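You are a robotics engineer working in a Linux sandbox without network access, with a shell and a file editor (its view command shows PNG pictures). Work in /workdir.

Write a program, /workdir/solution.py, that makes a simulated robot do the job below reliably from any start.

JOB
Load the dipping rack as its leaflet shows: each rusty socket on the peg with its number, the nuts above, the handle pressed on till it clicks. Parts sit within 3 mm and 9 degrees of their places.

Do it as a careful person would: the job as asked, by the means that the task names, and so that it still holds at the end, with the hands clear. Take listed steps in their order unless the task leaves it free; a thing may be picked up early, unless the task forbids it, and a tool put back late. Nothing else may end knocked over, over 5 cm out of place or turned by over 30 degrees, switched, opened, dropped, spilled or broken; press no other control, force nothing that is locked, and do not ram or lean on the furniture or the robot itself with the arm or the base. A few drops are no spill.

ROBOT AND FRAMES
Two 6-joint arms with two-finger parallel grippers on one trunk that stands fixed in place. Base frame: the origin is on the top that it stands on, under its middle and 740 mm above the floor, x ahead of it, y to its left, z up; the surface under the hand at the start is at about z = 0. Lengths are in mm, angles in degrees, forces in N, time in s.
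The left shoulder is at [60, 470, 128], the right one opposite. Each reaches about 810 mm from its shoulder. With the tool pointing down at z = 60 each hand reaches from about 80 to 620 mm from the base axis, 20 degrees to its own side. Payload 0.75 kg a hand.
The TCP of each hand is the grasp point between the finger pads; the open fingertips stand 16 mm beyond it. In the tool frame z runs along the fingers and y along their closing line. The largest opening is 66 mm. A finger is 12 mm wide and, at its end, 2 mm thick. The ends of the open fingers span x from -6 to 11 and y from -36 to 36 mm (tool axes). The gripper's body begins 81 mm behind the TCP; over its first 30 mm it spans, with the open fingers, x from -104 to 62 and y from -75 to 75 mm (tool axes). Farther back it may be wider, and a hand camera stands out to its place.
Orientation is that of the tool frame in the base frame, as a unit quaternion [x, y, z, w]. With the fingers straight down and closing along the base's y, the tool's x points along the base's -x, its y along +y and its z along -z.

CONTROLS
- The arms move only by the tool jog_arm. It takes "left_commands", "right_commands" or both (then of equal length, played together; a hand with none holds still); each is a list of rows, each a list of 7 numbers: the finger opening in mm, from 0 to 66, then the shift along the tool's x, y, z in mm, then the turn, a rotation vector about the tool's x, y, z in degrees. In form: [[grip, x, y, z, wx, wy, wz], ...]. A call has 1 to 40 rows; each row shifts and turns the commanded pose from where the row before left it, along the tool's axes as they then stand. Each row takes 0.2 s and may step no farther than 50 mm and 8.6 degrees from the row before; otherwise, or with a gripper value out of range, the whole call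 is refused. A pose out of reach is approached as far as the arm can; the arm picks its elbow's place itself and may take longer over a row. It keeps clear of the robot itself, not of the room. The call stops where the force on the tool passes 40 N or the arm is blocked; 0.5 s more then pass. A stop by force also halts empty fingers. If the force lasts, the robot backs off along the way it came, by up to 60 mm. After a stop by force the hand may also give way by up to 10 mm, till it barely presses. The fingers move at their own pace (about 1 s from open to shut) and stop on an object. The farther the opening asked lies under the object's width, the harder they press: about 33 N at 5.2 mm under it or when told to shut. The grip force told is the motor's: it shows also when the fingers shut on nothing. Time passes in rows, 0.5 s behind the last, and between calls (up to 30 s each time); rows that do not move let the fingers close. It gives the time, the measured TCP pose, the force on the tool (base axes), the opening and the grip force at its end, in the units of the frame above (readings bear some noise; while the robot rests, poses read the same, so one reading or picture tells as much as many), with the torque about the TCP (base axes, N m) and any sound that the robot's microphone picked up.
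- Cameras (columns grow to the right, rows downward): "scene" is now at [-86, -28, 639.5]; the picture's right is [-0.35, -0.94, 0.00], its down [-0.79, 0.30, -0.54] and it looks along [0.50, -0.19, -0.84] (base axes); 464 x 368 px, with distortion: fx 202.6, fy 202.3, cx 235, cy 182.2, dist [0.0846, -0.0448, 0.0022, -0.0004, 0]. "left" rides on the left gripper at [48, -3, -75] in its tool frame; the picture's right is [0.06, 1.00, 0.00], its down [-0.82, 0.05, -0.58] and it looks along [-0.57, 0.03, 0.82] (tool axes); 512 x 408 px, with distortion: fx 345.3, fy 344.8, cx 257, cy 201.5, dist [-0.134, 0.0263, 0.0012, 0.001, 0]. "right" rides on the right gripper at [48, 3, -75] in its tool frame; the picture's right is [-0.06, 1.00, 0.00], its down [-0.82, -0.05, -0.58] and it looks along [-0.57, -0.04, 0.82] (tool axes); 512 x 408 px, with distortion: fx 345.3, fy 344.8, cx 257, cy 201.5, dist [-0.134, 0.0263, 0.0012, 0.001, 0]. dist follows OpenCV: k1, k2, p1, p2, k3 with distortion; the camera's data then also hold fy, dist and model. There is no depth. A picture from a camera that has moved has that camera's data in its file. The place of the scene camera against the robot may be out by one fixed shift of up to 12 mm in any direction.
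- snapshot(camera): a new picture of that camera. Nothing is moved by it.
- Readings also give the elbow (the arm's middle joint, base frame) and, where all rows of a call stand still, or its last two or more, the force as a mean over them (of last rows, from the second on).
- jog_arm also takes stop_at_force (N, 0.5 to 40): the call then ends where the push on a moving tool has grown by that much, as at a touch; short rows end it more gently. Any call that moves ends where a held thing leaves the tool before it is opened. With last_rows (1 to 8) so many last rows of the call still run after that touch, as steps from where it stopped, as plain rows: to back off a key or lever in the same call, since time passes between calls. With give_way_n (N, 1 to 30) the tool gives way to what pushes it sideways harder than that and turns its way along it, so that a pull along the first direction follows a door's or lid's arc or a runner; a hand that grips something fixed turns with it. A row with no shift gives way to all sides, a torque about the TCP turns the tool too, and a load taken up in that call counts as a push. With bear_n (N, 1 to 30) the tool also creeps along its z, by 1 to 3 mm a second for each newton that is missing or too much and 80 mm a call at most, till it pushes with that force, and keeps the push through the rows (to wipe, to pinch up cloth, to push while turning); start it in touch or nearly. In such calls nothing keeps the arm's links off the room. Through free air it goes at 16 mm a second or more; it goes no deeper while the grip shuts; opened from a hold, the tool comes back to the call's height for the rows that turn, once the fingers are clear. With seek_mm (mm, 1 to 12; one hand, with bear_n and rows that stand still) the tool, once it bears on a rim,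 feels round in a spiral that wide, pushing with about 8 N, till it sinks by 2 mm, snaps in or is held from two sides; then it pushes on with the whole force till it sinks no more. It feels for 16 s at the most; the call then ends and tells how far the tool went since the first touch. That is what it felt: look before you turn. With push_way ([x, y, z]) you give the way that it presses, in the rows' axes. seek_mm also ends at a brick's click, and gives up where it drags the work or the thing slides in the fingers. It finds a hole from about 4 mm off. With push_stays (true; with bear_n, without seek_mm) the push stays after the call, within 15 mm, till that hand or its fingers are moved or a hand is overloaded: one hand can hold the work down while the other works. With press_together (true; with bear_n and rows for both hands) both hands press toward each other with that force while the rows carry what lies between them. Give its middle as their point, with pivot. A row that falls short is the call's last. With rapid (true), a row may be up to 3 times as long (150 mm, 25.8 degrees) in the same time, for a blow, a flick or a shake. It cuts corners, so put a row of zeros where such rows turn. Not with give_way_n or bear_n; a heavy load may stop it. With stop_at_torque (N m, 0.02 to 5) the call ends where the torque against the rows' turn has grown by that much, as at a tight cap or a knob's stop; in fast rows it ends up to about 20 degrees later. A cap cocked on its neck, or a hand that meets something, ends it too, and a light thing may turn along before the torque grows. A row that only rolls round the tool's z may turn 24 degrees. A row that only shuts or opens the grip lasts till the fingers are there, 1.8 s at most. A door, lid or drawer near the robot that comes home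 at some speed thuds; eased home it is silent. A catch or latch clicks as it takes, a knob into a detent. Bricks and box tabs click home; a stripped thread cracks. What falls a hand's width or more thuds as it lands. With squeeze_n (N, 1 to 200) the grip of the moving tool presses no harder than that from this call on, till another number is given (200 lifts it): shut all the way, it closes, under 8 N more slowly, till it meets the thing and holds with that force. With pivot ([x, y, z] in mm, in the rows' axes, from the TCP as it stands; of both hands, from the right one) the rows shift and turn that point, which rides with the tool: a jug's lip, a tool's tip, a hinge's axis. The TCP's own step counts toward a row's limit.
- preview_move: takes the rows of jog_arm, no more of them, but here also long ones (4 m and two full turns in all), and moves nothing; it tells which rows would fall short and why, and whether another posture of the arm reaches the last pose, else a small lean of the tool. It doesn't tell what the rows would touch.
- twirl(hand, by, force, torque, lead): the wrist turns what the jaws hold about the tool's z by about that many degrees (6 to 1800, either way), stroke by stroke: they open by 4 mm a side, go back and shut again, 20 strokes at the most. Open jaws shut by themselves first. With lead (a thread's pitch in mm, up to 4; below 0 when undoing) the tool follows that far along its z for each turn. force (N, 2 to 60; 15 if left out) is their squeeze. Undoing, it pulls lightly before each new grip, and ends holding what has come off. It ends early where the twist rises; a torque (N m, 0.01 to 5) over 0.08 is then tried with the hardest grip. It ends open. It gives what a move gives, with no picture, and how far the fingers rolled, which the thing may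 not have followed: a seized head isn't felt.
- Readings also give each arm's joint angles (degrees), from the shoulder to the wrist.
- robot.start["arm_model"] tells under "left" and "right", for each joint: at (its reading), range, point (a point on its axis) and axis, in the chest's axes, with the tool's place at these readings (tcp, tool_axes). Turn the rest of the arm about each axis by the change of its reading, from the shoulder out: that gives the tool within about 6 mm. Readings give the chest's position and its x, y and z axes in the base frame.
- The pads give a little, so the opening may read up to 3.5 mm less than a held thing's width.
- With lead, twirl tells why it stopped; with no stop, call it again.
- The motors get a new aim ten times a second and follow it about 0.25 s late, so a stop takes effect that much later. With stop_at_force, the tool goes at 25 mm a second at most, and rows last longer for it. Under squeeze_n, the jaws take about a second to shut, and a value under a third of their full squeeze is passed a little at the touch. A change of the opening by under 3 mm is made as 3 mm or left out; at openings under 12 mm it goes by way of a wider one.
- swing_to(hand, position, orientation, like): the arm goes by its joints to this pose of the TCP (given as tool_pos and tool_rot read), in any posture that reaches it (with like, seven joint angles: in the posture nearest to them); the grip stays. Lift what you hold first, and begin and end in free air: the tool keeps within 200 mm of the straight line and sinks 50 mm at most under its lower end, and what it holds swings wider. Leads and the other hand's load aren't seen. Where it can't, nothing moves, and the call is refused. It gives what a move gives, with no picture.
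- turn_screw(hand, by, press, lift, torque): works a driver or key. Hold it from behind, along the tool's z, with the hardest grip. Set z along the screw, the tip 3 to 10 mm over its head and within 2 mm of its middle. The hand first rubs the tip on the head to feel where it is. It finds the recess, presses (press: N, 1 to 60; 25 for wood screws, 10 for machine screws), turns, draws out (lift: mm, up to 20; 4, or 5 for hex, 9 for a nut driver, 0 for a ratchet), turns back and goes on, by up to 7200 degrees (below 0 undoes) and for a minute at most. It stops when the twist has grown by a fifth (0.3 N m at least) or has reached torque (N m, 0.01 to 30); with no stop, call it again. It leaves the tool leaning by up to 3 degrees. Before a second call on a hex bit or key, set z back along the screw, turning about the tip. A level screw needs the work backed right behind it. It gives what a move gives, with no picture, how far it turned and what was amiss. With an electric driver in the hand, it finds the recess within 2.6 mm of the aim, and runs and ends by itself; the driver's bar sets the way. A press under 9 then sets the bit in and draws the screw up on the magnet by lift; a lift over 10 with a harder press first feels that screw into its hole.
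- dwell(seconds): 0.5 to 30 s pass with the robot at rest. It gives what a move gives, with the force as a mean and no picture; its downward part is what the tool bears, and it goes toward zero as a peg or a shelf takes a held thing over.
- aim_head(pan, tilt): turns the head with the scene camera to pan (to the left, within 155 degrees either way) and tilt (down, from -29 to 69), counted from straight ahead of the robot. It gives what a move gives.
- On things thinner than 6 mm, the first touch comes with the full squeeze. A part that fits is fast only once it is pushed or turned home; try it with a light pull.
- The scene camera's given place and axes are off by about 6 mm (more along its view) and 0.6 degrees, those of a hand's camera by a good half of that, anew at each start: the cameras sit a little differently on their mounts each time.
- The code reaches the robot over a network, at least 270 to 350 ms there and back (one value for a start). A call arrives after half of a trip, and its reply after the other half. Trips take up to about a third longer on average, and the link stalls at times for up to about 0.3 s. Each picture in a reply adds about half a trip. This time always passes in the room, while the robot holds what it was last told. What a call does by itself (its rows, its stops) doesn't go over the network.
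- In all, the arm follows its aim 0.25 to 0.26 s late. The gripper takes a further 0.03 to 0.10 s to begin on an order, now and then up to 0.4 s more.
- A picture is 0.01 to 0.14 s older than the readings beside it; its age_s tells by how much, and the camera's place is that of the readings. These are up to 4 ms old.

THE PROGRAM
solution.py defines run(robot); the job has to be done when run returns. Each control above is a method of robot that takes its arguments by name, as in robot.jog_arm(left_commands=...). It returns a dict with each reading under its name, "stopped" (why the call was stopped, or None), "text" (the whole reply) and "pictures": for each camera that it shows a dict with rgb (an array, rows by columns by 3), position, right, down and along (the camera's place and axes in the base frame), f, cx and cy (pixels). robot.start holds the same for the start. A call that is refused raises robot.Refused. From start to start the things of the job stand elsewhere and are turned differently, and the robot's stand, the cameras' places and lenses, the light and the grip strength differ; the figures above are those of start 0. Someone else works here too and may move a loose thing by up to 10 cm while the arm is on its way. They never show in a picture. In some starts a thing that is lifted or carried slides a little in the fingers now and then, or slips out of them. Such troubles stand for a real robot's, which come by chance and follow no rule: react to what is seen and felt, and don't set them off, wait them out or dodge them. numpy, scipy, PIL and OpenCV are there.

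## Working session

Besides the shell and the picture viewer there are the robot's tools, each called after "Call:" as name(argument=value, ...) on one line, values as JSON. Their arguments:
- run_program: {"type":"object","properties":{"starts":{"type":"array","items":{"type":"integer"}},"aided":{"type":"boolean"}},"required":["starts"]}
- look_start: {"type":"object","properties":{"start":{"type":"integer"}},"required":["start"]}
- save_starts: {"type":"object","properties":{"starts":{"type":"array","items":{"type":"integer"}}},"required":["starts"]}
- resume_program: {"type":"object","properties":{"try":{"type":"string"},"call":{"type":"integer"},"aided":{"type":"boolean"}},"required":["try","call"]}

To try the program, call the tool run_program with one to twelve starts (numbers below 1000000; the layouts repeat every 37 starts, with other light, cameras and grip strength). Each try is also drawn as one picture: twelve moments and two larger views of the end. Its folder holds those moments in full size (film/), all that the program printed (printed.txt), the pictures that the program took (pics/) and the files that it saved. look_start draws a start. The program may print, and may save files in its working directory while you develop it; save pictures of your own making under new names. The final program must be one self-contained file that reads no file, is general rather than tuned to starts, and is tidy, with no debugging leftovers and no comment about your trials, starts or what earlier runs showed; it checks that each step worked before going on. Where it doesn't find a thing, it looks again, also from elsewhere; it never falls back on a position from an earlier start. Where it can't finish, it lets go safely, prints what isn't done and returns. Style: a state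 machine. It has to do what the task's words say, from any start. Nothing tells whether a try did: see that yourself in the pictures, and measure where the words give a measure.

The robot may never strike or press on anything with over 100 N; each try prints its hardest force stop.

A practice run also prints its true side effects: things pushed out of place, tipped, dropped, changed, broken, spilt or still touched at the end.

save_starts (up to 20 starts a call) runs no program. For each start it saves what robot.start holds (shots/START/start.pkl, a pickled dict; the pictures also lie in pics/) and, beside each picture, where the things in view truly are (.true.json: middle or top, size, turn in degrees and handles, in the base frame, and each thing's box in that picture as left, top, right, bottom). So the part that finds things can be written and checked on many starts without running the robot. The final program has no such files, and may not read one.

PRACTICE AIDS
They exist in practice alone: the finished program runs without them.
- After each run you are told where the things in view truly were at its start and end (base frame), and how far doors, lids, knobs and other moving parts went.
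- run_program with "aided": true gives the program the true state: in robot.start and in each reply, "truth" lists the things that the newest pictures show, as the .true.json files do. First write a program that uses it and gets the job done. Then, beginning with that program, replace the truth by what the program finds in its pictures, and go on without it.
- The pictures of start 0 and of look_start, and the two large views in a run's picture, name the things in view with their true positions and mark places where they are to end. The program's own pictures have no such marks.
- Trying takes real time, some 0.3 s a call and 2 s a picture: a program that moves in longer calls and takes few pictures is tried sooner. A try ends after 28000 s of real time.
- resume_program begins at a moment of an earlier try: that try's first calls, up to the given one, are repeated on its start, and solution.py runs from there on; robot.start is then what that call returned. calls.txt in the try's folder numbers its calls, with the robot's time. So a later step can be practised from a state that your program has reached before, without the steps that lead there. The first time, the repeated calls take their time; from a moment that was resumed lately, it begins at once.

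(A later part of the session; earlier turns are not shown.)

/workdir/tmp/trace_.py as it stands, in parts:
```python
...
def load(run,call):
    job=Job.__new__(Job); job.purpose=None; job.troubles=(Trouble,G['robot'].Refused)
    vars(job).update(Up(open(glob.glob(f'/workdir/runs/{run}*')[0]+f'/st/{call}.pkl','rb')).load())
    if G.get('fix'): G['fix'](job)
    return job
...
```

View /workdir/tmp/s3.png

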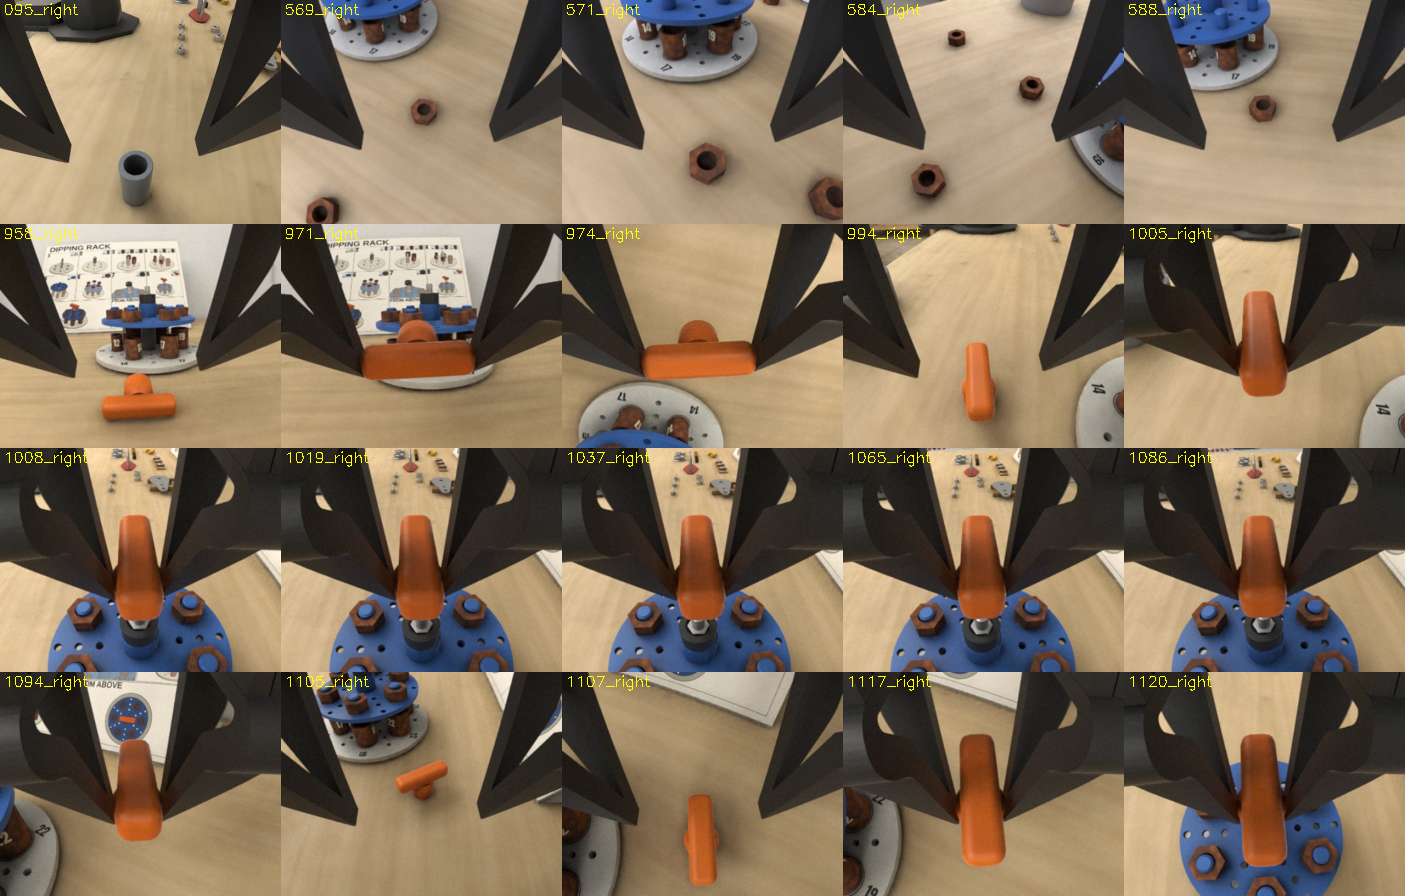

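Call:
run_program(starts=[145,146,147,148,149,150,151,152,153,154,155,156], aided=false)

```text
start 145: the program ran to its end; ended at 1471 s after 1166 calls; force stops 0; side effects: none; picture: runs/038_start145/film.png
truly, at the start (base frame, mm): rusty size twelve socket middle [272.0, 171.0, 13.0], turned -74.0 degrees; rusty size fourteen socket middle [421.0, 98.0, 14.0], turned 158.0 degrees; rusty size seventeen socket middle [177.0, 63.0, 15.0], turned -80.0 degrees; rusty size nineteen socket middle [490.0, 54.0, 16.0], turned 43.0 degrees; rusty size twenty-two socket middle [271.0, 69.0, 17.0], turned 116.0 degrees; rusty size twenty-four socket middle [363.0, 182.0, 18.0], turned -5.0 degrees; long grey tube middle [81.0, 146.0, 22.0], turned -174.0 degrees; blue peg deck middle [444.0, -268.0, 13.0], turned -88.0 degrees; big rusty nut middle [135.0, -315.0, 7.0], turned -53.0 degrees; big rusty nut middle [157.0, -126.0, 7.0], turned -178.0 degrees; big rusty nut middle [397.0, -401.0, 7.0], turned 23.0 degrees; big rusty nut middle [255.0, -384.0, 7.0], turned -72.0 degrees; big rusty nut middle [231.0, -249.0, 7.0], turned 122.0 degrees; big rusty nut middle [328.0, -238.0, 7.0], turned -155.0 degrees; short black collar middle [439.0, -47.0, 7.0], turned -102.0 degrees; orange lifting handle middle [159.0, -14.0, 12.0], turned -166.0 degrees
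truly, at the end (base frame, mm): rusty size twelve socket middle [320.0, -52.0, 24.0], turned 89.0 degrees; rusty size fourteen socket middle [279.0, -76.0, 25.0], turned -30.0 degrees; rusty size seventeen socket middle [279.0, -124.0, 26.0], turned -150.0 degrees; rusty size nineteen socket middle [320.0, -147.0, 27.0], turned 90.0 degrees; rusty size twenty-two socket middle [362.0, -123.0, 28.0], turned 150.0 degrees; rusty size twenty-four socket middle [362.0, -76.0, 29.0], turned 31.0 degrees; blue peg deck middle [320.0, -99.0, 68.0], turned -90.0 degrees; big rusty nut middle [279.0, -123.0, 67.0], turned -29.0 degrees; big rusty nut middle [320.0, -51.0, 67.0], turned 31.0 degrees; big rusty nut middle [321.0, -148.0, 67.0], turned 149.0 degrees; big rusty nut middle [278.0, -75.0, 67.0], turned 91.0 degrees; big rusty nut middle [361.0, -75.0, 67.0], turned -29.0 degrees; short black collar middle [320.0, -99.0, 87.0], turned -109.0 degrees; orange lifting handle middle [320.0, -100.0, 111.0], turned 90.0 degrees; grey middle plate middle [405.0, 371.0, 16.0], turned -90.0 degrees; short silver collar middle [343.0, 440.0, 6.0], turned -90.0 degrees
The rack is loaded.

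start 146: the program ran to its end; ended at 1866 s after 1355 calls; force stops 0; side effects: none; picture: runs/038_start146/film.png
truly, at the start (base frame, mm): rusty size twelve socket middle [114.0, 71.0, 13.0], turned 104.0 degrees; rusty size fourteen socket middle [178.0, -118.0, 14.0], turned 138.0 degrees; rusty size seventeen socket middle [475.0, 20.0, 15.0], turned 115.0 degrees; rusty size nineteen socket middle [285.0, 172.0, 16.0], turned -86.0 degrees; rusty size twenty-two socket middle [328.0, 107.0, 17.0], turned 111.0 degrees; rusty size twenty-four socket middle [380.0, 269.0, 18.0], turned -174.0 degrees; long grey tube middle [209.0, 75.0, 22.0], turned -89.0 degrees; blue peg deck middle [479.0, -465.0, 13.0], turned -47.0 degrees; big rusty nut middle [493.0, -198.0, 7.0], turned -6.0 degrees; big rusty nut middle [288.0, -235.0, 7.0], turned -161.0 degrees; big rusty nut middle [455.0, -277.0, 7.0], turned 87.0 degrees; big rusty nut middle [462.0, -336.0, 7.0], turned -11.0 degrees; big rusty nut middle [235.0, -483.0, 7.0], turned 180.0 degrees; big rusty nut middle [127.0, -183.0, 7.0], turned 144.0 degrees; short black collar middle [333.0, 51.0, 7.0], turned 8.0 degrees; orange lifting handle middle [425.0, 123.0, 12.0], turned -137.0 degrees
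truly, at the end (base frame, mm): rusty size twelve socket middle [320.0, -52.0, 24.0], turned -90.0 degrees; rusty size fourteen socket middle [278.0, -75.0, 25.0], turned -30.0 degrees; rusty size seventeen socket middle [278.0, -124.0, 26.0], turned 30.0 degrees; rusty size nineteen socket middle [320.0, -147.0, 27.0], turned -90.0 degrees; rusty size twenty-two socket middle [361.0, -123.0, 28.0], turned 150.0 degrees; blue peg deck middle [320.0, -100.0, 68.0], turned -30.0 degrees; big rusty nut middle [319.0, -51.0, 67.0], turned -150.0 degrees; big rusty nut middle [362.0, -75.0, 67.0], turned -30.0 degrees; big rusty nut middle [279.0, -124.0, 67.0], turned 90.0 degrees; big rusty nut middle [320.0, -147.0, 67.0], turned 91.0 degrees; big rusty nut middle [279.0, -76.0, 67.0], turned 92.0 degrees; short black collar middle [320.0, -99.0, 87.0], turned 16.0 degrees; orange lifting handle middle [320.0, -100.0, 111.0], turned 90.0 degrees; grey middle plate middle [405.0, 371.0, 16.0], turned -90.0 degrees; short silver collar middle [343.0, 440.0, 6.0], turned -90.0 degrees; wing nut middle [265.0, 359.0, 9.0], turned -90.0 degrees
Setback: the right arm stopped: stopped in row 9 (right hand): the held thing left the tool; the commanded pose is now the measured one
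Setback: the socket 17 does not sit in its place
Setback: the right arm stopped: stopped in row 7 (right hand): the held thing left the tool; the commanded pose is now the measured one
Setback: the right arm stopped: stopped in row 5 (right hand): the held thing left the tool; the commanded pose is now the measured one
Setback: the deck does not sit in its place
Setback: the right arm stopped: stopped in row 7 (right hand): the held thing left the tool; the commanded pose is now the measured one
The rack is loaded.

start 147: the program ran to its end; ended at 1422 s after 1111 calls; force stops 0; side effects: none; picture: runs/038_start147/film.png
truly, at the start (base frame, mm): rusty size twelve socket middle [489.0, -34.0, 13.0], turned 58.0 degrees; rusty size fourteen socket middle [135.0, 69.0, 14.0], turned -128.0 degrees; rusty size seventeen socket middle [195.0, 204.0, 15.0], turned 169.0 degrees; rusty size nineteen socket middle [466.0, 154.0, 16.0], turned -89.0 degrees; rusty size twenty-two socket middle [448.0, 74.0, 17.0], turned -6.0 degrees; rusty size twenty-four socket middle [370.0, 82.0, 18.0], turned -52.0 degrees; long grey tube middle [337.0, 18.0, 22.0], turned 64.0 degrees; blue peg deck middle [553.0, -285.0, 13.0], turned -13.0 degrees; big rusty nut middle [469.0, 18.0, 7.0], turned 101.0 degrees; big rusty nut middle [218.0, -510.0, 7.0], turned 160.0 degrees; big rusty nut middle [264.0, -338.0, 7.0], turned 111.0 degrees; big rusty nut middle [125.0, -254.0, 7.0], turned -25.0 degrees; big rusty nut middle [372.0, -463.0, 7.0], turned -129.0 degrees; big rusty nut middle [152.0, -186.0, 7.0], turned -158.0 degrees; short black collar middle [275.0, 109.0, 7.0], turned 70.0 degrees; orange lifting handle middle [278.0, 204.0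, 12.0], turned 121.0 degrees
truly, at the end (base frame, mm): rusty size fourteen socket middle [278.0, -76.0, 25.0], turned 150.0 degrees; rusty size nineteen socket middle [320.0, -147.0, 27.0], turned -90.0 degrees; rusty size twenty-two socket middle [362.0, -124.0, 28.0], turned -30.0 degrees; blue peg deck middle [320.0, -100.0, 68.0], turned 30.0 degrees; big rusty nut middle [320.0, -52.0, 67.0], turned -30.0 degrees; big rusty nut middle [278.0, -75.0, 67.0], turned 90.0 degrees; big rusty nut middle [279.0, -123.0, 67.0], turned 91.0 degrees; big rusty nut middle [320.0, -148.0, 67.0], turned -28.0 degrees; big rusty nut middle [361.0, -75.0, 67.0], turned -28.0 degrees; orange lifting handle middle [320.0, -100.0, 111.0], turned 90.0 degrees; grey middle plate middle [405.0, 371.0, 16.0], turned -90.0 degrees; short silver collar middle [343.0, 440.0, 6.0], turned -90.0 degrees; wing nut middle [265.0, 359.0, 9.0], turned -90.0 degrees; wing nut middle [265.0, 427.0, 9.0], turned -90.0 degrees; batten rest middle [450.0, 383.0, 7.0], turned -90.0 degrees; short silver collar middle [343.0, 495.0, 6.0], turned -90.0 degrees
The rack is loaded.

start 148: the program ran to its end; ended at 1189 s after 897 calls; force stops 0; side effects: none; picture: runs/038_start148/film.png
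truly, at the start (base frame, mm): rusty size twelve socket middle [260.0, 28.0, 13.0], turned -160.0 degrees; rusty size fourteen socket middle [298.0, 119.0, 14.0], turned 33.0 degrees; rusty size seventeen socket middle [493.0, 187.0, 15.0], turned -98.0 degrees; rusty size nineteen socket middle [394.0, 39.0, 16.0], turned 145.0 degrees; rusty size twenty-two socket middle [472.0, -40.0, 17.0], turned -135.0 degrees; rusty size twenty-four socket middle [182.0, -134.0, 18.0], turned -32.0 degrees; long grey tube middle [412.0, 140.0, 22.0], turned -83.0 degrees; blue peg deck middle [440.0, -280.0, 13.0], turned -90.0 degrees; big rusty nut middle [259.0, -452.0, 7.0], turned -42.0 degrees; big rusty nut middle [351.0, -381.0, 7.0], turned 146.0 degrees; big rusty nut middle [338.0, -483.0, 7.0], turned -148.0 degrees; big rusty nut middle [414.0, -459.0, 7.0], turned 74.0 degrees; big rusty nut middle [447.0, -149.0, 7.0], turned -65.0 degrees; big rusty nut middle [287.0, -224.0, 7.0], turned -69.0 degrees; short black collar middle [187.0, 126.0, 7.0], turned -62.0 degrees; orange lifting handle middle [329.0, 226.0, 12.0], turned 141.0 degrees
truly, at the end (base frame, mm): rusty size twelve socket middle [320.0, -52.0, 24.0], turned 91.0 degrees; rusty size fourteen socket middle [279.0, -76.0, 25.0], turned -30.0 degrees; rusty size seventeen socket middle [279.0, -124.0, 26.0], turned -150.0 degrees; rusty size nineteen socket middle [320.0, -148.0, 27.0], turned 90.0 degrees; rusty size twenty-two socket middle [362.0, -124.0, 28.0], turned -29.0 degrees; rusty size twenty-four socket middle [362.0, -76.0, 29.0], turned 30.0 degrees; long grey tube middle [320.0, -100.0, 33.0], turned -130.0 degrees; blue peg deck middle [320.0, -100.0, 68.0], turned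 -91.0 degrees; big rusty nut middle [278.0, -122.0, 67.0], turned 29.0 degrees; big rusty nut middle [279.0, -75.0, 67.0], turned 149.0 degrees; big rusty nut middle [320.0, -147.0, 67.0], turned -151.0 degrees; big rusty nut middle [321.0, -52.0, 67.0], turned -150.0 degrees; big rusty nut middle [362.0, -76.0, 67.0], turned 29.0 degrees; orange lifting handle middle [320.0, -100.0, 111.0], turned 90.0 degrees; grey middle plate middle [405.0, 370.0, 16.0], turned -90.0 degrees; short silver collar middle [343.0, 440.0, 6.0], turned -90.0 degrees
Setback: the right arm stopped: stopped in row 11 (right hand): the held thing left the tool; the commanded pose is now the measured one
The rack is loaded.

start 149: the program ran to its end; ended at 1494 s after 1063 calls; force stops 0; side effects: none; picture: runs/038_start149/film.png
truly, at the start (base frame, mm): rusty size twelve socket middle [314.0, 40.0, 13.0], turned -162.0 degrees; rusty size fourteen socket middle [176.0, -247.0, 14.0], turned 94.0 degrees; rusty size seventeen socket middle [273.0, 181.0, 15.0], turned 134.0 degrees; rusty size nineteen socket middle [171.0, 191.0, 16.0], turned 141.0 degrees; rusty size twenty-two socket middle [401.0, 0.0, 17.0], turned 171.0 degrees; rusty size twenty-four socket middle [51.0, -143.0, 18.0], turned 2.0 degrees; long grey tube middle [438.0, 62.0, 22.0], turned -169.0 degrees; blue peg deck middle [482.0, -341.0, 13.0], turned -20.0 degrees; big rusty nut middle [171.0, 63.0, 7.0], turned 0.0 degrees; big rusty nut middle [406.0, -209.0, 7.0], turned -105.0 degrees; big rusty nut middle [230.0, -245.0, 7.0], turned 8.0 degrees; big rusty nut middle [61.0, -245.0, 7.0], turned 112.0 degrees; big rusty nut middle [406.0, -474.0, 7.0], turned 151.0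 degrees; big rusty nut middle [255.0, -433.0, 7.0], turned 41.0 degrees; short black collar middle [186.0, 293.0, 7.0], turned 152.0 degrees; orange lifting handle middle [291.0, -249.0, 12.0], turned -16.0 degrees
truly, at the end (base frame, mm): rusty size twelve socket middle [270.0, -52.0, 24.0], turned 90.0 degrees; rusty size twenty-four socket middle [312.0, -76.0, 29.0], turned -149.0 degrees; blue peg deck middle [270.0, -100.0, 68.0], turned 30.0 degrees; big rusty nut middle [228.0, -76.0, 67.0], turned -90.0 degrees; big rusty nut middle [269.0, -52.0, 67.0], turned 152.0 degrees; big rusty nut middle [312.0, -75.0, 67.0], turned 151.0 degrees; big rusty nut middle [228.0, -123.0, 67.0], turned -150.0 degrees; big rusty nut middle [270.0, -147.0, 67.0], turned -90.0 degrees; short black collar middle [270.0, -99.0, 87.0], turned 59.0 degrees; orange lifting handle middle [270.0, -100.0, 111.0], turned -90.0 degrees; grey middle plate middle [355.0, 370.0, 16.0], turned -90.0 degrees; batten rest middle [400.0, 383.0, 7.0], turned -90.0 degrees; short silver collar middle [293.0, 440.0, 6.0], turned -90.0 degrees; red cover plate middle [445.0, 383.0, 17.0], turned -90.0 degrees; short silver collar middle [293.0, 495.0, 6.0], turned -90.0 degrees; wing nut middle [215.0, 359.0, 9.0], turned -90.0 degrees
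Setback: the socket 17 does not show clearly in the grip
Setback: the right arm stopped: stopped in row 1 (right hand): the held thing left the tool; the commanded pose is now the measured one
Setback: the socket 17 is not where it was
Setback: the fingers did not close on the nut
Setback: the nut is not where it was
Setback: the right arm stopped: stopped in row 8 (right hand): the held thing left the tool; the commanded pose is now the measured one
The rack is loaded.

start 150: the program ran to its end; ended at 1304 s after 940 calls; force stops 0; side effects: none; picture: runs/038_start150/film.png
truly, at the start (base frame, mm): rusty size twelve socket middle [257.0, 208.0, 13.0], turned 30.0 degrees; rusty size fourteen socket middle [446.0, -93.0, 14.0], turned -97.0 degrees; rusty size seventeen socket middle [435.0, 8.0, 15.0], turned 68.0 degrees; rusty size nineteen socket middle [203.0, 0.0, 16.0], turned -148.0 degrees; rusty size twenty-two socket middle [247.0, 99.0, 17.0], turned 142.0 degrees; rusty size twenty-four socket middle [335.0, 131.0, 18.0], turned 42.0 degrees; long grey tube middle [436.0, -40.0, 22.0], turned -91.0 degrees; blue peg deck middle [450.0, -446.0, 13.0], turned 170.0 degrees; big rusty nut middle [318.0, -25.0, 7.0], turned 55.0 degrees; big rusty nut middle [117.0, -234.0, 7.0], turned 112.0 degrees; big rusty nut middle [375.0, -321.0, 7.0], turned -154.0 degrees; big rusty nut middle [324.0, -377.0, 7.0], turned 19.0 degrees; big rusty nut middle [416.0, -235.0, 7.0], turned 88.0 degrees; big rusty nut middle [237.0, -328.0, 7.0], turned 31.0 degrees; short black collar middle [155.0, -5.0, 7.0], turned -105.0 degrees; orange lifting handle middle [432.0, 163.0, 12.0], turned 132.0 degrees
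truly, at the end (base frame, mm): rusty size twelve socket middle [270.0, -102.0, 24.0], turned -89.0 degrees; rusty size fourteen socket middle [229.0, -126.0, 25.0], turned 150.0 degrees; rusty size nineteen socket middle [270.0, -198.0, 27.0], turned -90.0 degrees; rusty size twenty-two socket middle [312.0, -174.0, 28.0], turned 150.0 degrees; blue peg deck middle [270.0, -150.0, 68.0], turned -149.0 degrees; big rusty nut middle [312.0, -124.0, 67.0], turned 152.0 degrees; big rusty nut middle [228.0, -126.0, 67.0], turned 32.0 degrees; big rusty nut middle [271.0, -198.0, 67.0], turned -29.0 degrees; big rusty nut middle [313.0, -173.0, 67.0], turned 149.0 degrees; big rusty nut middle [269.0, -101.0, 67.0], turned -28.0 degrees; big rusty nut middle [229.0, -174.0, 67.0], turned -89.0 degrees; orange lifting handle middle [270.0, -150.0, 111.0], turned 91.0 degrees; grey middle plate middle [355.0, 321.0, 16.0], turned -90.0 degrees; short silver collar middle [293.0, 390.0, 6.0], turned -90.0 degrees; batten rest middle [400.0, 333.0, 7.0], turned -90.0 degrees; short silver collar middle [293.0, 445.0, 6.0], turned -90.0 degrees
Setback: the socket 17 is not where it was
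Setback: the socket 17 is not where it was
The rack is loaded.

start 151: the program ran to its end; ended at 1335 s after 963 calls; force stops 0; side effects: none; picture: runs/038_start151/film.png
truly, at the start (base frame, mm): rusty size twelve socket middle [482.0, -170.0, 13.0], turned 172.0 degrees; rusty size fourteen socket middle [243.0, 283.0, 14.0], turned 131.0 degrees; rusty size seventeen socket middle [240.0, 24.0, 15.0], turned 10.0 degrees; rusty size nineteen socket middle [474.0, -75.0, 16.0], turned -76.0 degrees; rusty size twenty-two socket middle [348.0, 70.0, 17.0], turned 114.0 degrees; rusty size twenty-four socket middle [180.0, -182.0, 18.0], turned -13.0 degrees; long grey tube middle [254.0, 148.0, 22.0], turned 161.0 degrees; blue peg deck middle [515.0, -355.0, 13.0], turned -163.0 degrees; big rusty nut middle [82.0, -286.0, 7.0], turned 98.0 degrees; big rusty nut middle [207.0, -373.0, 7.0], turned -141.0 degrees; big rusty nut middle [172.0, -237.0, 7.0], turned 40.0 degrees; big rusty nut middle [278.0, -483.0, 7.0], turned -13.0 degrees; big rusty nut middle [388.0, -283.0, 7.0], turned -147.0 degrees; big rusty nut middle [314.0, -253.0, 7.0], turned 32.0 degrees; short black collar middle [466.0, 170.0, 7.0], turned 96.0 degrees; orange lifting handle middle [403.0, 129.0, 12.0], turned -84.0 degrees
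truly, at the end (base frame, mm): rusty size twelve socket middle [320.0, -52.0, 24.0], turned 90.0 degrees; rusty size fourteen socket middle [278.0, -76.0, 25.0], turned -30.0 degrees; rusty size seventeen socket middle [278.0, -124.0, 26.0], turned 30.0 degrees; rusty size nineteen socket middle [319.0, -149.0, 27.0], turned -90.0 degrees; rusty size twenty-two socket middle [361.0, -124.0, 28.0], turned 150.0 degrees; rusty size twenty-four socket middle [361.0, -76.0, 29.0], turned -150.0 degrees; long grey tube middle [319.0, -101.0, 33.0], turned 143.0 degrees; blue peg deck middle [319.0, -100.0, 68.0], turned -151.0 degrees; big rusty nut middle [318.0, -149.0, 67.0], turned 150.0 degrees; big rusty nut middle [277.0, -123.0, 67.0], turned -90.0 degrees; big rusty nut middle [278.0, -75.0, 67.0], turned -31.0 degrees; big rusty nut middle [361.0, -124.0, 67.0], turned 30.0 degrees; big rusty nut middle [320.0, -52.0, 67.0], turned 149.0 degrees; big rusty nut middle [361.0, -77.0, 67.0], turned 150.0 degrees; short black collar middle [319.0, -101.0, 87.0], turned 2.0 degrees; orange lifting handle middle [320.0, -100.0, 111.0], turned 91.0 degrees
The rack is loaded.

start 152: the program ran to its end; ended at 1349 s after 1031 calls; force stops 0; side effects: none; picture: runs/038_start152/film.png
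truly, at the start (base frame, mm): rusty size twelve socket middle [93.0, -17.0, 13.0], turned 59.0 degrees; rusty size fourteen socket middle [92.0, -138.0, 14.0], turned -31.0 degrees; rusty size seventeen socket middle [384.0, 263.0, 15.0], turned 59.0 degrees; rusty size nineteen socket middle [251.0, 265.0, 16.0], turned -96.0 degrees; rusty size twenty-two socket middle [345.0, 83.0, 17.0], turned 100.0 degrees; rusty size twenty-four socket middle [436.0, 83.0, 18.0], turned 81.0 degrees; long grey tube middle [138.0, 74.0, 22.0], turned -110.0 degrees; blue peg deck middle [423.0, -300.0, 13.0], turned -94.0 degrees; big rusty nut middle [300.0, -425.0, 7.0], turned -38.0 degrees; big rusty nut middle [182.0, -203.0, 7.0], turned -10.0 degrees; big rusty nut middle [246.0, -263.0, 7.0], turned -155.0 degrees; big rusty nut middle [405.0, 33.0, 7.0], turned 166.0 degrees; big rusty nut middle [284.0, -372.0, 7.0], turned 20.0 degrees; big rusty nut middle [414.0, -406.0, 7.0], turned 95.0 degrees; short black collar middle [221.0, 99.0, 7.0], turned -96.0 degrees; orange lifting handle middle [270.0, 191.0, 12.0], turned 161.0 degrees
truly, at the end (base frame, mm): rusty size twelve socket middle [320.0, -52.0, 24.0], turned 91.0 degrees; rusty size fourteen socket middle [278.0, -76.0, 25.0], turned 150.0 degrees; rusty size seventeen socket middle [279.0, -123.0, 26.0], turned 30.0 degrees; rusty size nineteen socket middle [320.0, -148.0, 27.0], turned -90.0 degrees; rusty size twenty-two socket middle [361.0, -124.0, 28.0], turned 150.0 degrees; rusty size twenty-four socket middle [362.0, -75.0, 29.0], turned -150.0 degrees; long grey tube middle [320.0, -100.0, 33.0], turned -132.0 degrees; blue peg deck middle [320.0, -100.0, 68.0], turned -89.0 degrees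; big rusty nut middle [319.0, -51.0, 67.0], turned -148.0 degrees; big rusty nut middle [278.0, -77.0, 67.0], turned 151.0 degrees; big rusty nut middle [361.0, -75.0, 67.0], turned -90.0 degrees; big rusty nut middle [279.0, -125.0, 67.0], turned 32.0 degrees; big rusty nut middle [320.0, -148.0, 67.0], turned -150.0 degrees; orange lifting handle middle [320.0, -100.0, 111.0], turned 90.0 degrees; grey middle plate middle [405.0, 371.0, 16.0], turned -90.0 degrees; short silver collar middle [343.0, 440.0, 6.0], turned -90.0 degrees
The rack is loaded.

start 153: the program ran to its end; ended at 1221 s after 988 calls; force stops 0; side effects: none; picture: runs/038_start153/film.png
truly, at the start (base frame, mm): rusty size twelve socket middle [152.0, 17.0, 13.0], turned 13.0 degrees; rusty size fourteen socket middle [186.0, 113.0, 14.0], turned -152.0 degrees; rusty size seventeen socket middle [94.0, 80.0, 15.0], turned 49.0 degrees; rusty size nineteen socket middle [291.0, 244.0, 16.0], turned -141.0 degrees; rusty size twenty-two socket middle [259.0, 300.0, 17.0], turned 96.0 degrees; rusty size twenty-four socket middle [283.0, 107.0, 18.0], turned 36.0 degrees; long grey tube middle [441.0, -42.0, 22.0], turned 175.0 degrees; blue peg deck middle [528.0, -395.0, 13.0], turned 60.0 degrees; big rusty nut middle [296.0, -486.0, 7.0], turned -86.0 degrees; big rusty nut middle [383.0, -290.0, 7.0], turned 174.0 degrees; big rusty nut middle [322.0, -316.0, 7.0], turned 155.0 degrees; big rusty nut middle [403.0, -348.0, 7.0], turned 78.0 degrees; big rusty nut middle [479.0, -158.0, 7.0], turned -96.0 degrees; big rusty nut middle [91.0, -280.0, 7.0], turned 44.0 degrees; short black collar middle [338.0, 68.0, 7.0], turned 18.0 degrees; orange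 lifting handle middle [444.0, 64.0, 12.0], turned -53.0 degrees
truly, at the end (base frame, mm): rusty size nineteen socket middle [320.0, -148.0, 27.0], turned -90.0 degrees; rusty size twenty-two socket middle [362.0, -124.0, 28.0], turned 150.0 degrees; rusty size twenty-four socket middle [362.0, -76.0, 29.0], turned -150.0 degrees; blue peg deck middle [320.0, -100.0, 68.0], turned 90.0 degrees; big rusty nut middle [321.0, -52.0, 67.0], turned 90.0 degrees; big rusty nut middle [279.0, -75.0, 67.0], turned 150.0 degrees; big rusty nut middle [278.0, -123.0, 67.0], turned 90.0 degrees; big rusty nut middle [362.0, -77.0, 67.0], turned 30.0 degrees; big rusty nut middle [320.0, -148.0, 67.0], turned 89.0 degrees; short black collar middle [320.0, -100.0, 87.0], turned 22.0 degrees; orange lifting handle middle [320.0, -100.0, 111.0], turned -90.0 degrees; grey middle plate middle [405.0, 370.0, 16.0], turned -90.0 degrees; short silver collar middle [343.0, 440.0, 6.0], turned -90.0 degrees; wing nut middle [265.0, 359.0, 9.0], turned -90.0 degrees; batten rest middle [450.0, 383.0, 7.0], turned -90.0 degrees; wing nut middle [265.0, 427.0, 9.0], turned -90.0 degrees
The rack is loaded.

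start 154: the program ran to its end; ended at 1105 s after 850 calls; force stops 0; side effects: none; picture: runs/038_start154/film.png
truly, at the start (base frame, mm): rusty size twelve socket middle [420.0, -84.0, 13.0], turned 124.0 degrees; rusty size fourteen socket middle [72.0, -237.0, 14.0], turned 125.0 degrees; rusty size seventeen socket middle [163.0, -4.0, 15.0], turned -161.0 degrees; rusty size nineteen socket middle [131.0, -134.0, 16.0], turned -90.0 degrees; rusty size twenty-two socket middle [449.0, -278.0, 17.0], turned 4.0 degrees; rusty size twenty-four socket middle [212.0, 90.0, 18.0], turned 75.0 degrees; long grey tube middle [322.0, 50.0, 22.0], turned 153.0 degrees; blue peg deck middle [348.0, -408.0, 13.0], turned -89.0 degrees; big rusty nut middle [221.0, -556.0, 7.0], turned 119.0 degrees; big rusty nut middle [221.0, -463.0, 7.0], turned -88.0 degrees; big rusty nut middle [528.0, -432.0, 7.0], turned -36.0 degrees; big rusty nut middle [226.0, 4.0, 7.0], turned 172.0 degrees; big rusty nut middle [404.0, -512.0, 7.0], turned 166.0 degrees; big rusty nut middle [478.0, -188.0, 7.0], turned 172.0 degrees; short black collar middle [339.0, -52.0, 7.0], turned -85.0 degrees; orange lifting handle middle [419.0, 73.0, 12.0], turned -16.0 degrees
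truly, at the end (base frame, mm): rusty size fourteen socket middle [278.0, -176.0, 25.0], turned 149.0 degrees; rusty size seventeen socket middle [278.0, -224.0, 26.0], turned -150.0 degrees; rusty size nineteen socket middle [320.0, -248.0, 27.0], turned -90.0 degrees; rusty size twenty-two socket middle [362.0, -224.0, 28.0], turned 149.0 degrees; blue peg deck middle [320.0, -200.0, 68.0], turned -29.0 degrees; big rusty nut middle [362.0, -223.0, 67.0], turned -28.0 degrees; big rusty nut middle [277.0, -177.0, 67.0], turned -89.0 degrees; big rusty nut middle [278.0, -224.0, 67.0], turned 31.0 degrees; big rusty nut middle [319.0, -152.0, 67.0], turned 32.0 degrees; big rusty nut middle [320.0, -247.0, 67.0], turned -89.0 degrees; big rusty nut middle [360.0, -175.0, 67.0], turned -90.0 degrees; short black collar middle [320.0, -200.0, 87.0], turned -104.0 degrees; orange lifting handle middle [320.0, -200.0, 111.0], turned 90.0 degrees; short silver collar middle [343.0, 395.0, 6.0], turned -90.0 degrees; short silver collar middle [343.0, 340.0, 6.0], turned -90.0 degrees; wing nut middle [265.0, 395.0, 9.0], turned -90.0 degrees
The rack is loaded.

start 155: the program ran to its end; ended at 1547 s after 1186 calls; force stops 0; side effects: none; picture: runs/038_start155/film.png
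truly, at the start (base frame, mm): rusty size twelve socket middle [173.0, 242.0, 13.0], turned -59.0 degrees; rusty size fourteen socket middle [149.0, 83.0, 14.0], turned -118.0 degrees; rusty size seventeen socket middle [448.0, 49.0, 15.0], turned -143.0 degrees; rusty size nineteen socket middle [201.0, 92.0, 16.0], turned 112.0 degrees; rusty size twenty-two socket middle [123.0, 140.0, 17.0], turned 163.0 degrees; rusty size twenty-four socket middle [334.0, 37.0, 18.0], turned 49.0 degrees; long grey tube middle [207.0, -191.0, 22.0], turned 157.0 degrees; blue peg deck middle [435.0, -302.0, 13.0], turned 168.0 degrees; big rusty nut middle [128.0, -363.0, 7.0], turned 105.0 degrees; big rusty nut middle [484.0, -110.0, 7.0], turned -24.0 degrees; big rusty nut middle [212.0, -416.0, 7.0], turned 89.0 degrees; big rusty nut middle [470.0, -16.0, 7.0], turned -29.0 degrees; big rusty nut middle [126.0, -87.0, 7.0], turned -138.0 degrees; big rusty nut middle [116.0, -235.0, 7.0], turned 128.0 degrees; short black collar middle [287.0, 99.0, 7.0], turned -157.0 degrees; orange lifting handle middle [277.0, 155.0, 12.0], turned -5.0 degrees
truly, at the end (base frame, mm): rusty size twelve socket middle [320.0, -52.0, 24.0], turned 90.0 degrees; rusty size fourteen socket middle [278.0, -76.0, 25.0], turned 150.0 degrees; rusty size seventeen socket middle [279.0, -124.0, 26.0], turned 30.0 degrees; rusty size nineteen socket middle [320.0, -148.0, 27.0], turned 90.0 degrees; rusty size twenty-two socket middle [361.0, -124.0, 28.0], turned 149.0 degrees; rusty size twenty-four socket middle [361.0, -76.0, 29.0], turned -150.0 degrees; long grey tube middle [320.0, -100.0, 33.0], turned 160.0 degrees; blue peg deck middle [320.0, -100.0, 68.0], turned -150.0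 degrees; big rusty nut middle [320.0, -147.0, 67.0], turned 149.0 degrees; big rusty nut middle [361.0, -75.0, 67.0], turned 90.0 degrees; big rusty nut middle [320.0, -51.0, 67.0], turned -151.0 degrees; big rusty nut middle [278.0, -76.0, 67.0], turned 152.0 degrees; big rusty nut middle [279.0, -123.0, 67.0], turned 150.0 degrees; orange lifting handle middle [320.0, -100.0, 111.0], turned 90.0 degrees; grey middle plate middle [405.0, 370.0, 16.0], turned -90.0 degrees; short silver collar middle [343.0, 440.0, 6.0], turned -90.0 degrees
Setback: the right arm stopped: stopped in row 7 (right hand): the held thing left the tool; the commanded pose is now the measured one
Setback: the right arm stopped: stopped in row 8 (right hand): the held thing left the tool; the commanded pose is now the measured one
The rack is loaded.

start 156: the program ran to its end; ended at 1126 s after 750 calls; force stops 0; side effects: none; picture: runs/038_start156/film.png
truly, at the start (base frame, mm): rusty size twelve socket middle [409.0, -30.0, 13.0], turned 28.0 degrees; rusty size fourteen socket middle [445.0, -178.0, 14.0], turned 4.0 degrees; rusty size seventeen socket middle [455.0, -80.0, 15.0], turned 36.0 degrees; rusty size nineteen socket middle [320.0, 187.0, 16.0], turned 152.0 degrees; rusty size twenty-two socket middle [301.0, 63.0, 17.0], turned 129.0 degrees; rusty size twenty-four socket middle [280.0, -58.0, 18.0], turned 87.0 degrees; long grey tube middle [175.0, 76.0, 22.0], turned -114.0 degrees; blue peg deck middle [418.0, -366.0, 13.0], turned -89.0 degrees; big rusty nut middle [270.0, -417.0, 7.0], turned 159.0 degrees; big rusty nut middle [178.0, -268.0, 7.0], turned -170.0 degrees; big rusty nut middle [484.0, -507.0, 7.0], turned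 -173.0 degrees; big rusty nut middle [111.0, -216.0, 7.0], turned 32.0 degrees; big rusty nut middle [303.0, -320.0, 7.0], turned 132.0 degrees; big rusty nut middle [318.0, -514.0, 7.0], turned -152.0 degrees; short black collar middle [300.0, 9.0, 7.0], turned 98.0 degrees; orange lifting handle middle [88.0, -124.0, 12.0], turned -148.0 degrees
truly, at the end (base frame, mm): rusty size fourteen socket middle [278.0, -176.0, 25.0], turned -31.0 degrees; rusty size seventeen socket middle [278.0, -224.0, 26.0], turned 30.0 degrees; rusty size nineteen socket middle [320.0, -248.0, 27.0], turned 90.0 degrees; rusty size twenty-two socket middle [362.0, -224.0, 28.0], turned 150.0 degrees; long grey tube middle [320.0, -200.0, 33.0], turned -157.0 degrees; blue peg deck middle [320.0, -200.0, 68.0], turned -30.0 degrees; big rusty nut middle [278.0, -224.0, 67.0], turned -151.0 degrees; big rusty nut middle [320.0, -151.0, 67.0], turned -150.0 degrees; big rusty nut middle [362.0, -225.0, 67.0], turned 29.0 degrees; big rusty nut middle [278.0, -176.0, 67.0], turned -29.0 degrees; big rusty nut middle [362.0, -176.0, 67.0], turned -29.0 degrees; big rusty nut middle [320.0, -248.0, 67.0], turned -31.0 degrees; short black collar middle [320.0, -200.0, 87.0], turned 84.0 degrees; orange lifting handle middle [320.0, -200.0, 111.0], turned 90.0 degrees; short silver collar middle [343.0, 395.0, 6.0], turned -90.0 degrees; short silver collar middle [343.0, 340.0, 6.0], turned -90.0 degrees
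The rack is loaded.
```

```bash
cd /workdir; python - <<'E'
import cv2,glob,numpy as np,json,os,re
S=range(145,157)
cent={s:(320,-100) for s in S}; cent[149]=(270,-100); cent[150]=(270,-150); cent[154]=cent[156]=(320,-200)
rows=[]
for s in S:
    fs=sorted(glob.glob(f'runs/038_start{s}/pics/*_right.png'),key=lambda f:int(os.path.basename(f).split('_')[0]))
    rec=[]
    for f in fs:
        j=json.load(open(f[:-4]+'.json'))
        p=np.array(j['position']);a=np.array(j['along'])
        im=cv2.imread(f).astype(int)
        blue=((im[...,0]-im[...,2])>45).mean()
        org=((im[...,2]-im[...,0])>110)[:250,150:360].mean()
        hit=p+a*(35-p[2])/a[2]
        rec.append((f,p,a,blue,np.hypot(*(hit[:2]-cent[s])),np.hypot(*(p[:2]-cent[s])),org))
    k=next(i for i,r in enumerate(rec) if r[3]>0.15 and r[5]<110)
    a=[r for r in rec[:k] if r[5]<125 and r[3]<0.06 and r[1][2]<260 and r[4]<130][-1]
    kb=[i for i,r in enumerate(rec) if i>k and r[5]>170 and r[4]<30 and r[3]>0.03 and r[1][2]<260][-1]
    b=rec[kb]
    cs=[r for r in rec[kb:] if r[5]<110 and r[3]>0.05 and r[6]<0.03]
    c=cs[-1] if cs else b
    row=[]
    for r in (a,b,c):
        im=cv2.resize(cv2.imread(r[0])[::-1,::-1][100:,70:450],(300,243),interpolation=cv2.INTER_AREA)
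        cv2.putText(im,f"{s} {os.path.basename(r[0])[:-10]}",(5,18),0,0.6,(0,0,255),2);row.append(im)
    e=cv2.imread(glob.glob(f'runs/038_start{s}/film/11_*')[0])[30:330,130:560]
    row.append(cv2.resize(e,(348,243),interpolation=cv2.INTER_AREA))
    rows.append(np.hstack(row))
cv2.imwrite('tmp/chkD1.png',np.vstack(rows[:6]));cv2.imwrite('tmp/chkD2.png',np.vstack(rows[6:]))
E
cmp solution.py runs/038_start156/solution.py && echo same
```

```text
same
```

View /workdir/tmp/chkD1.png

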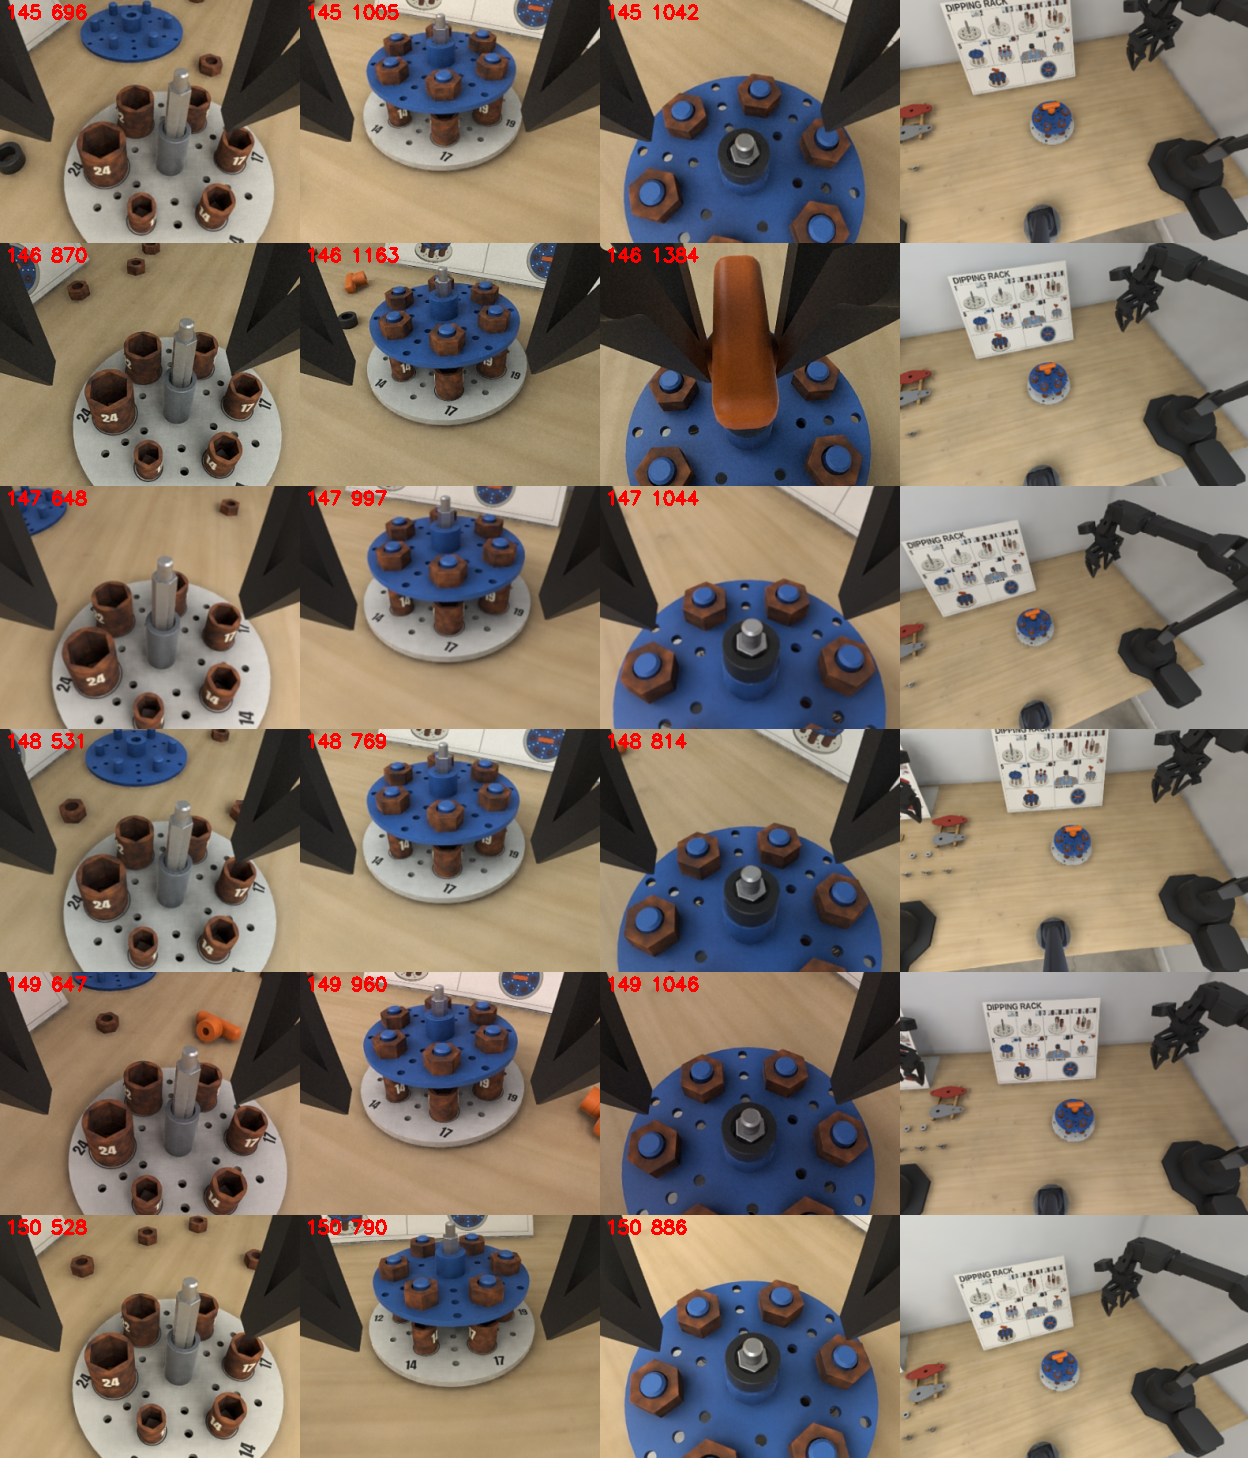

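View /workdir/tmp/chkD2.png

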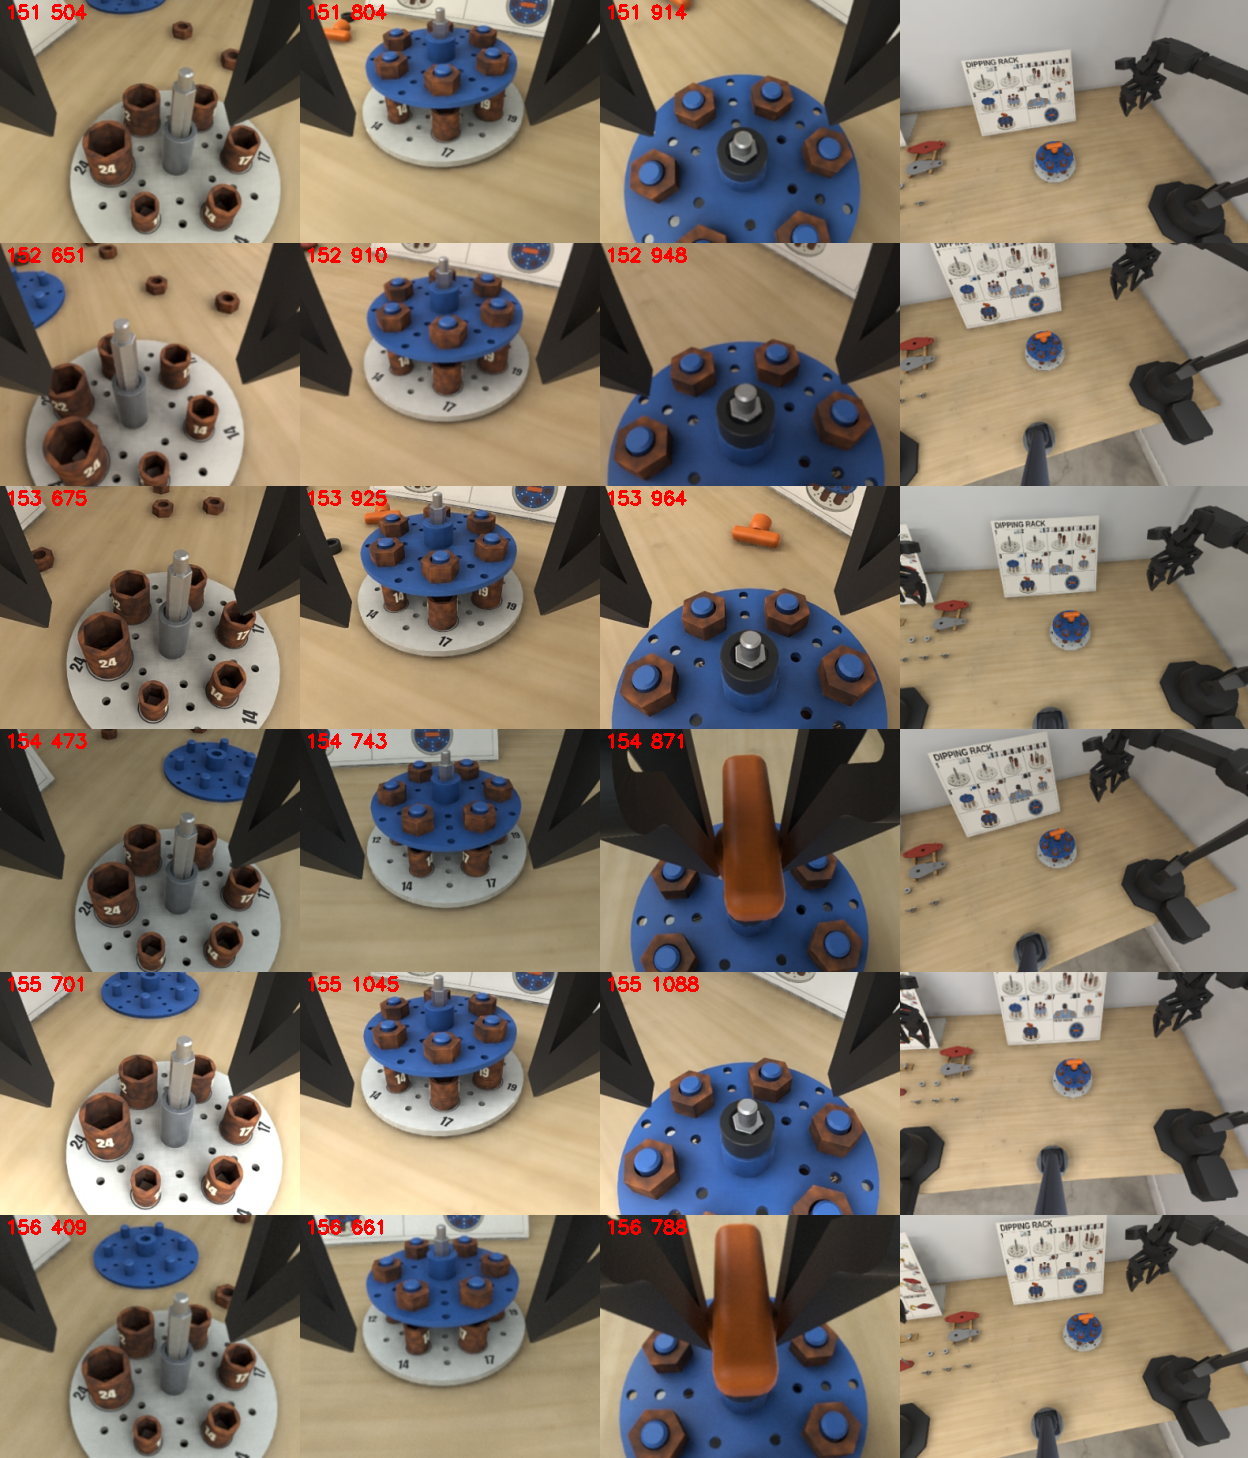

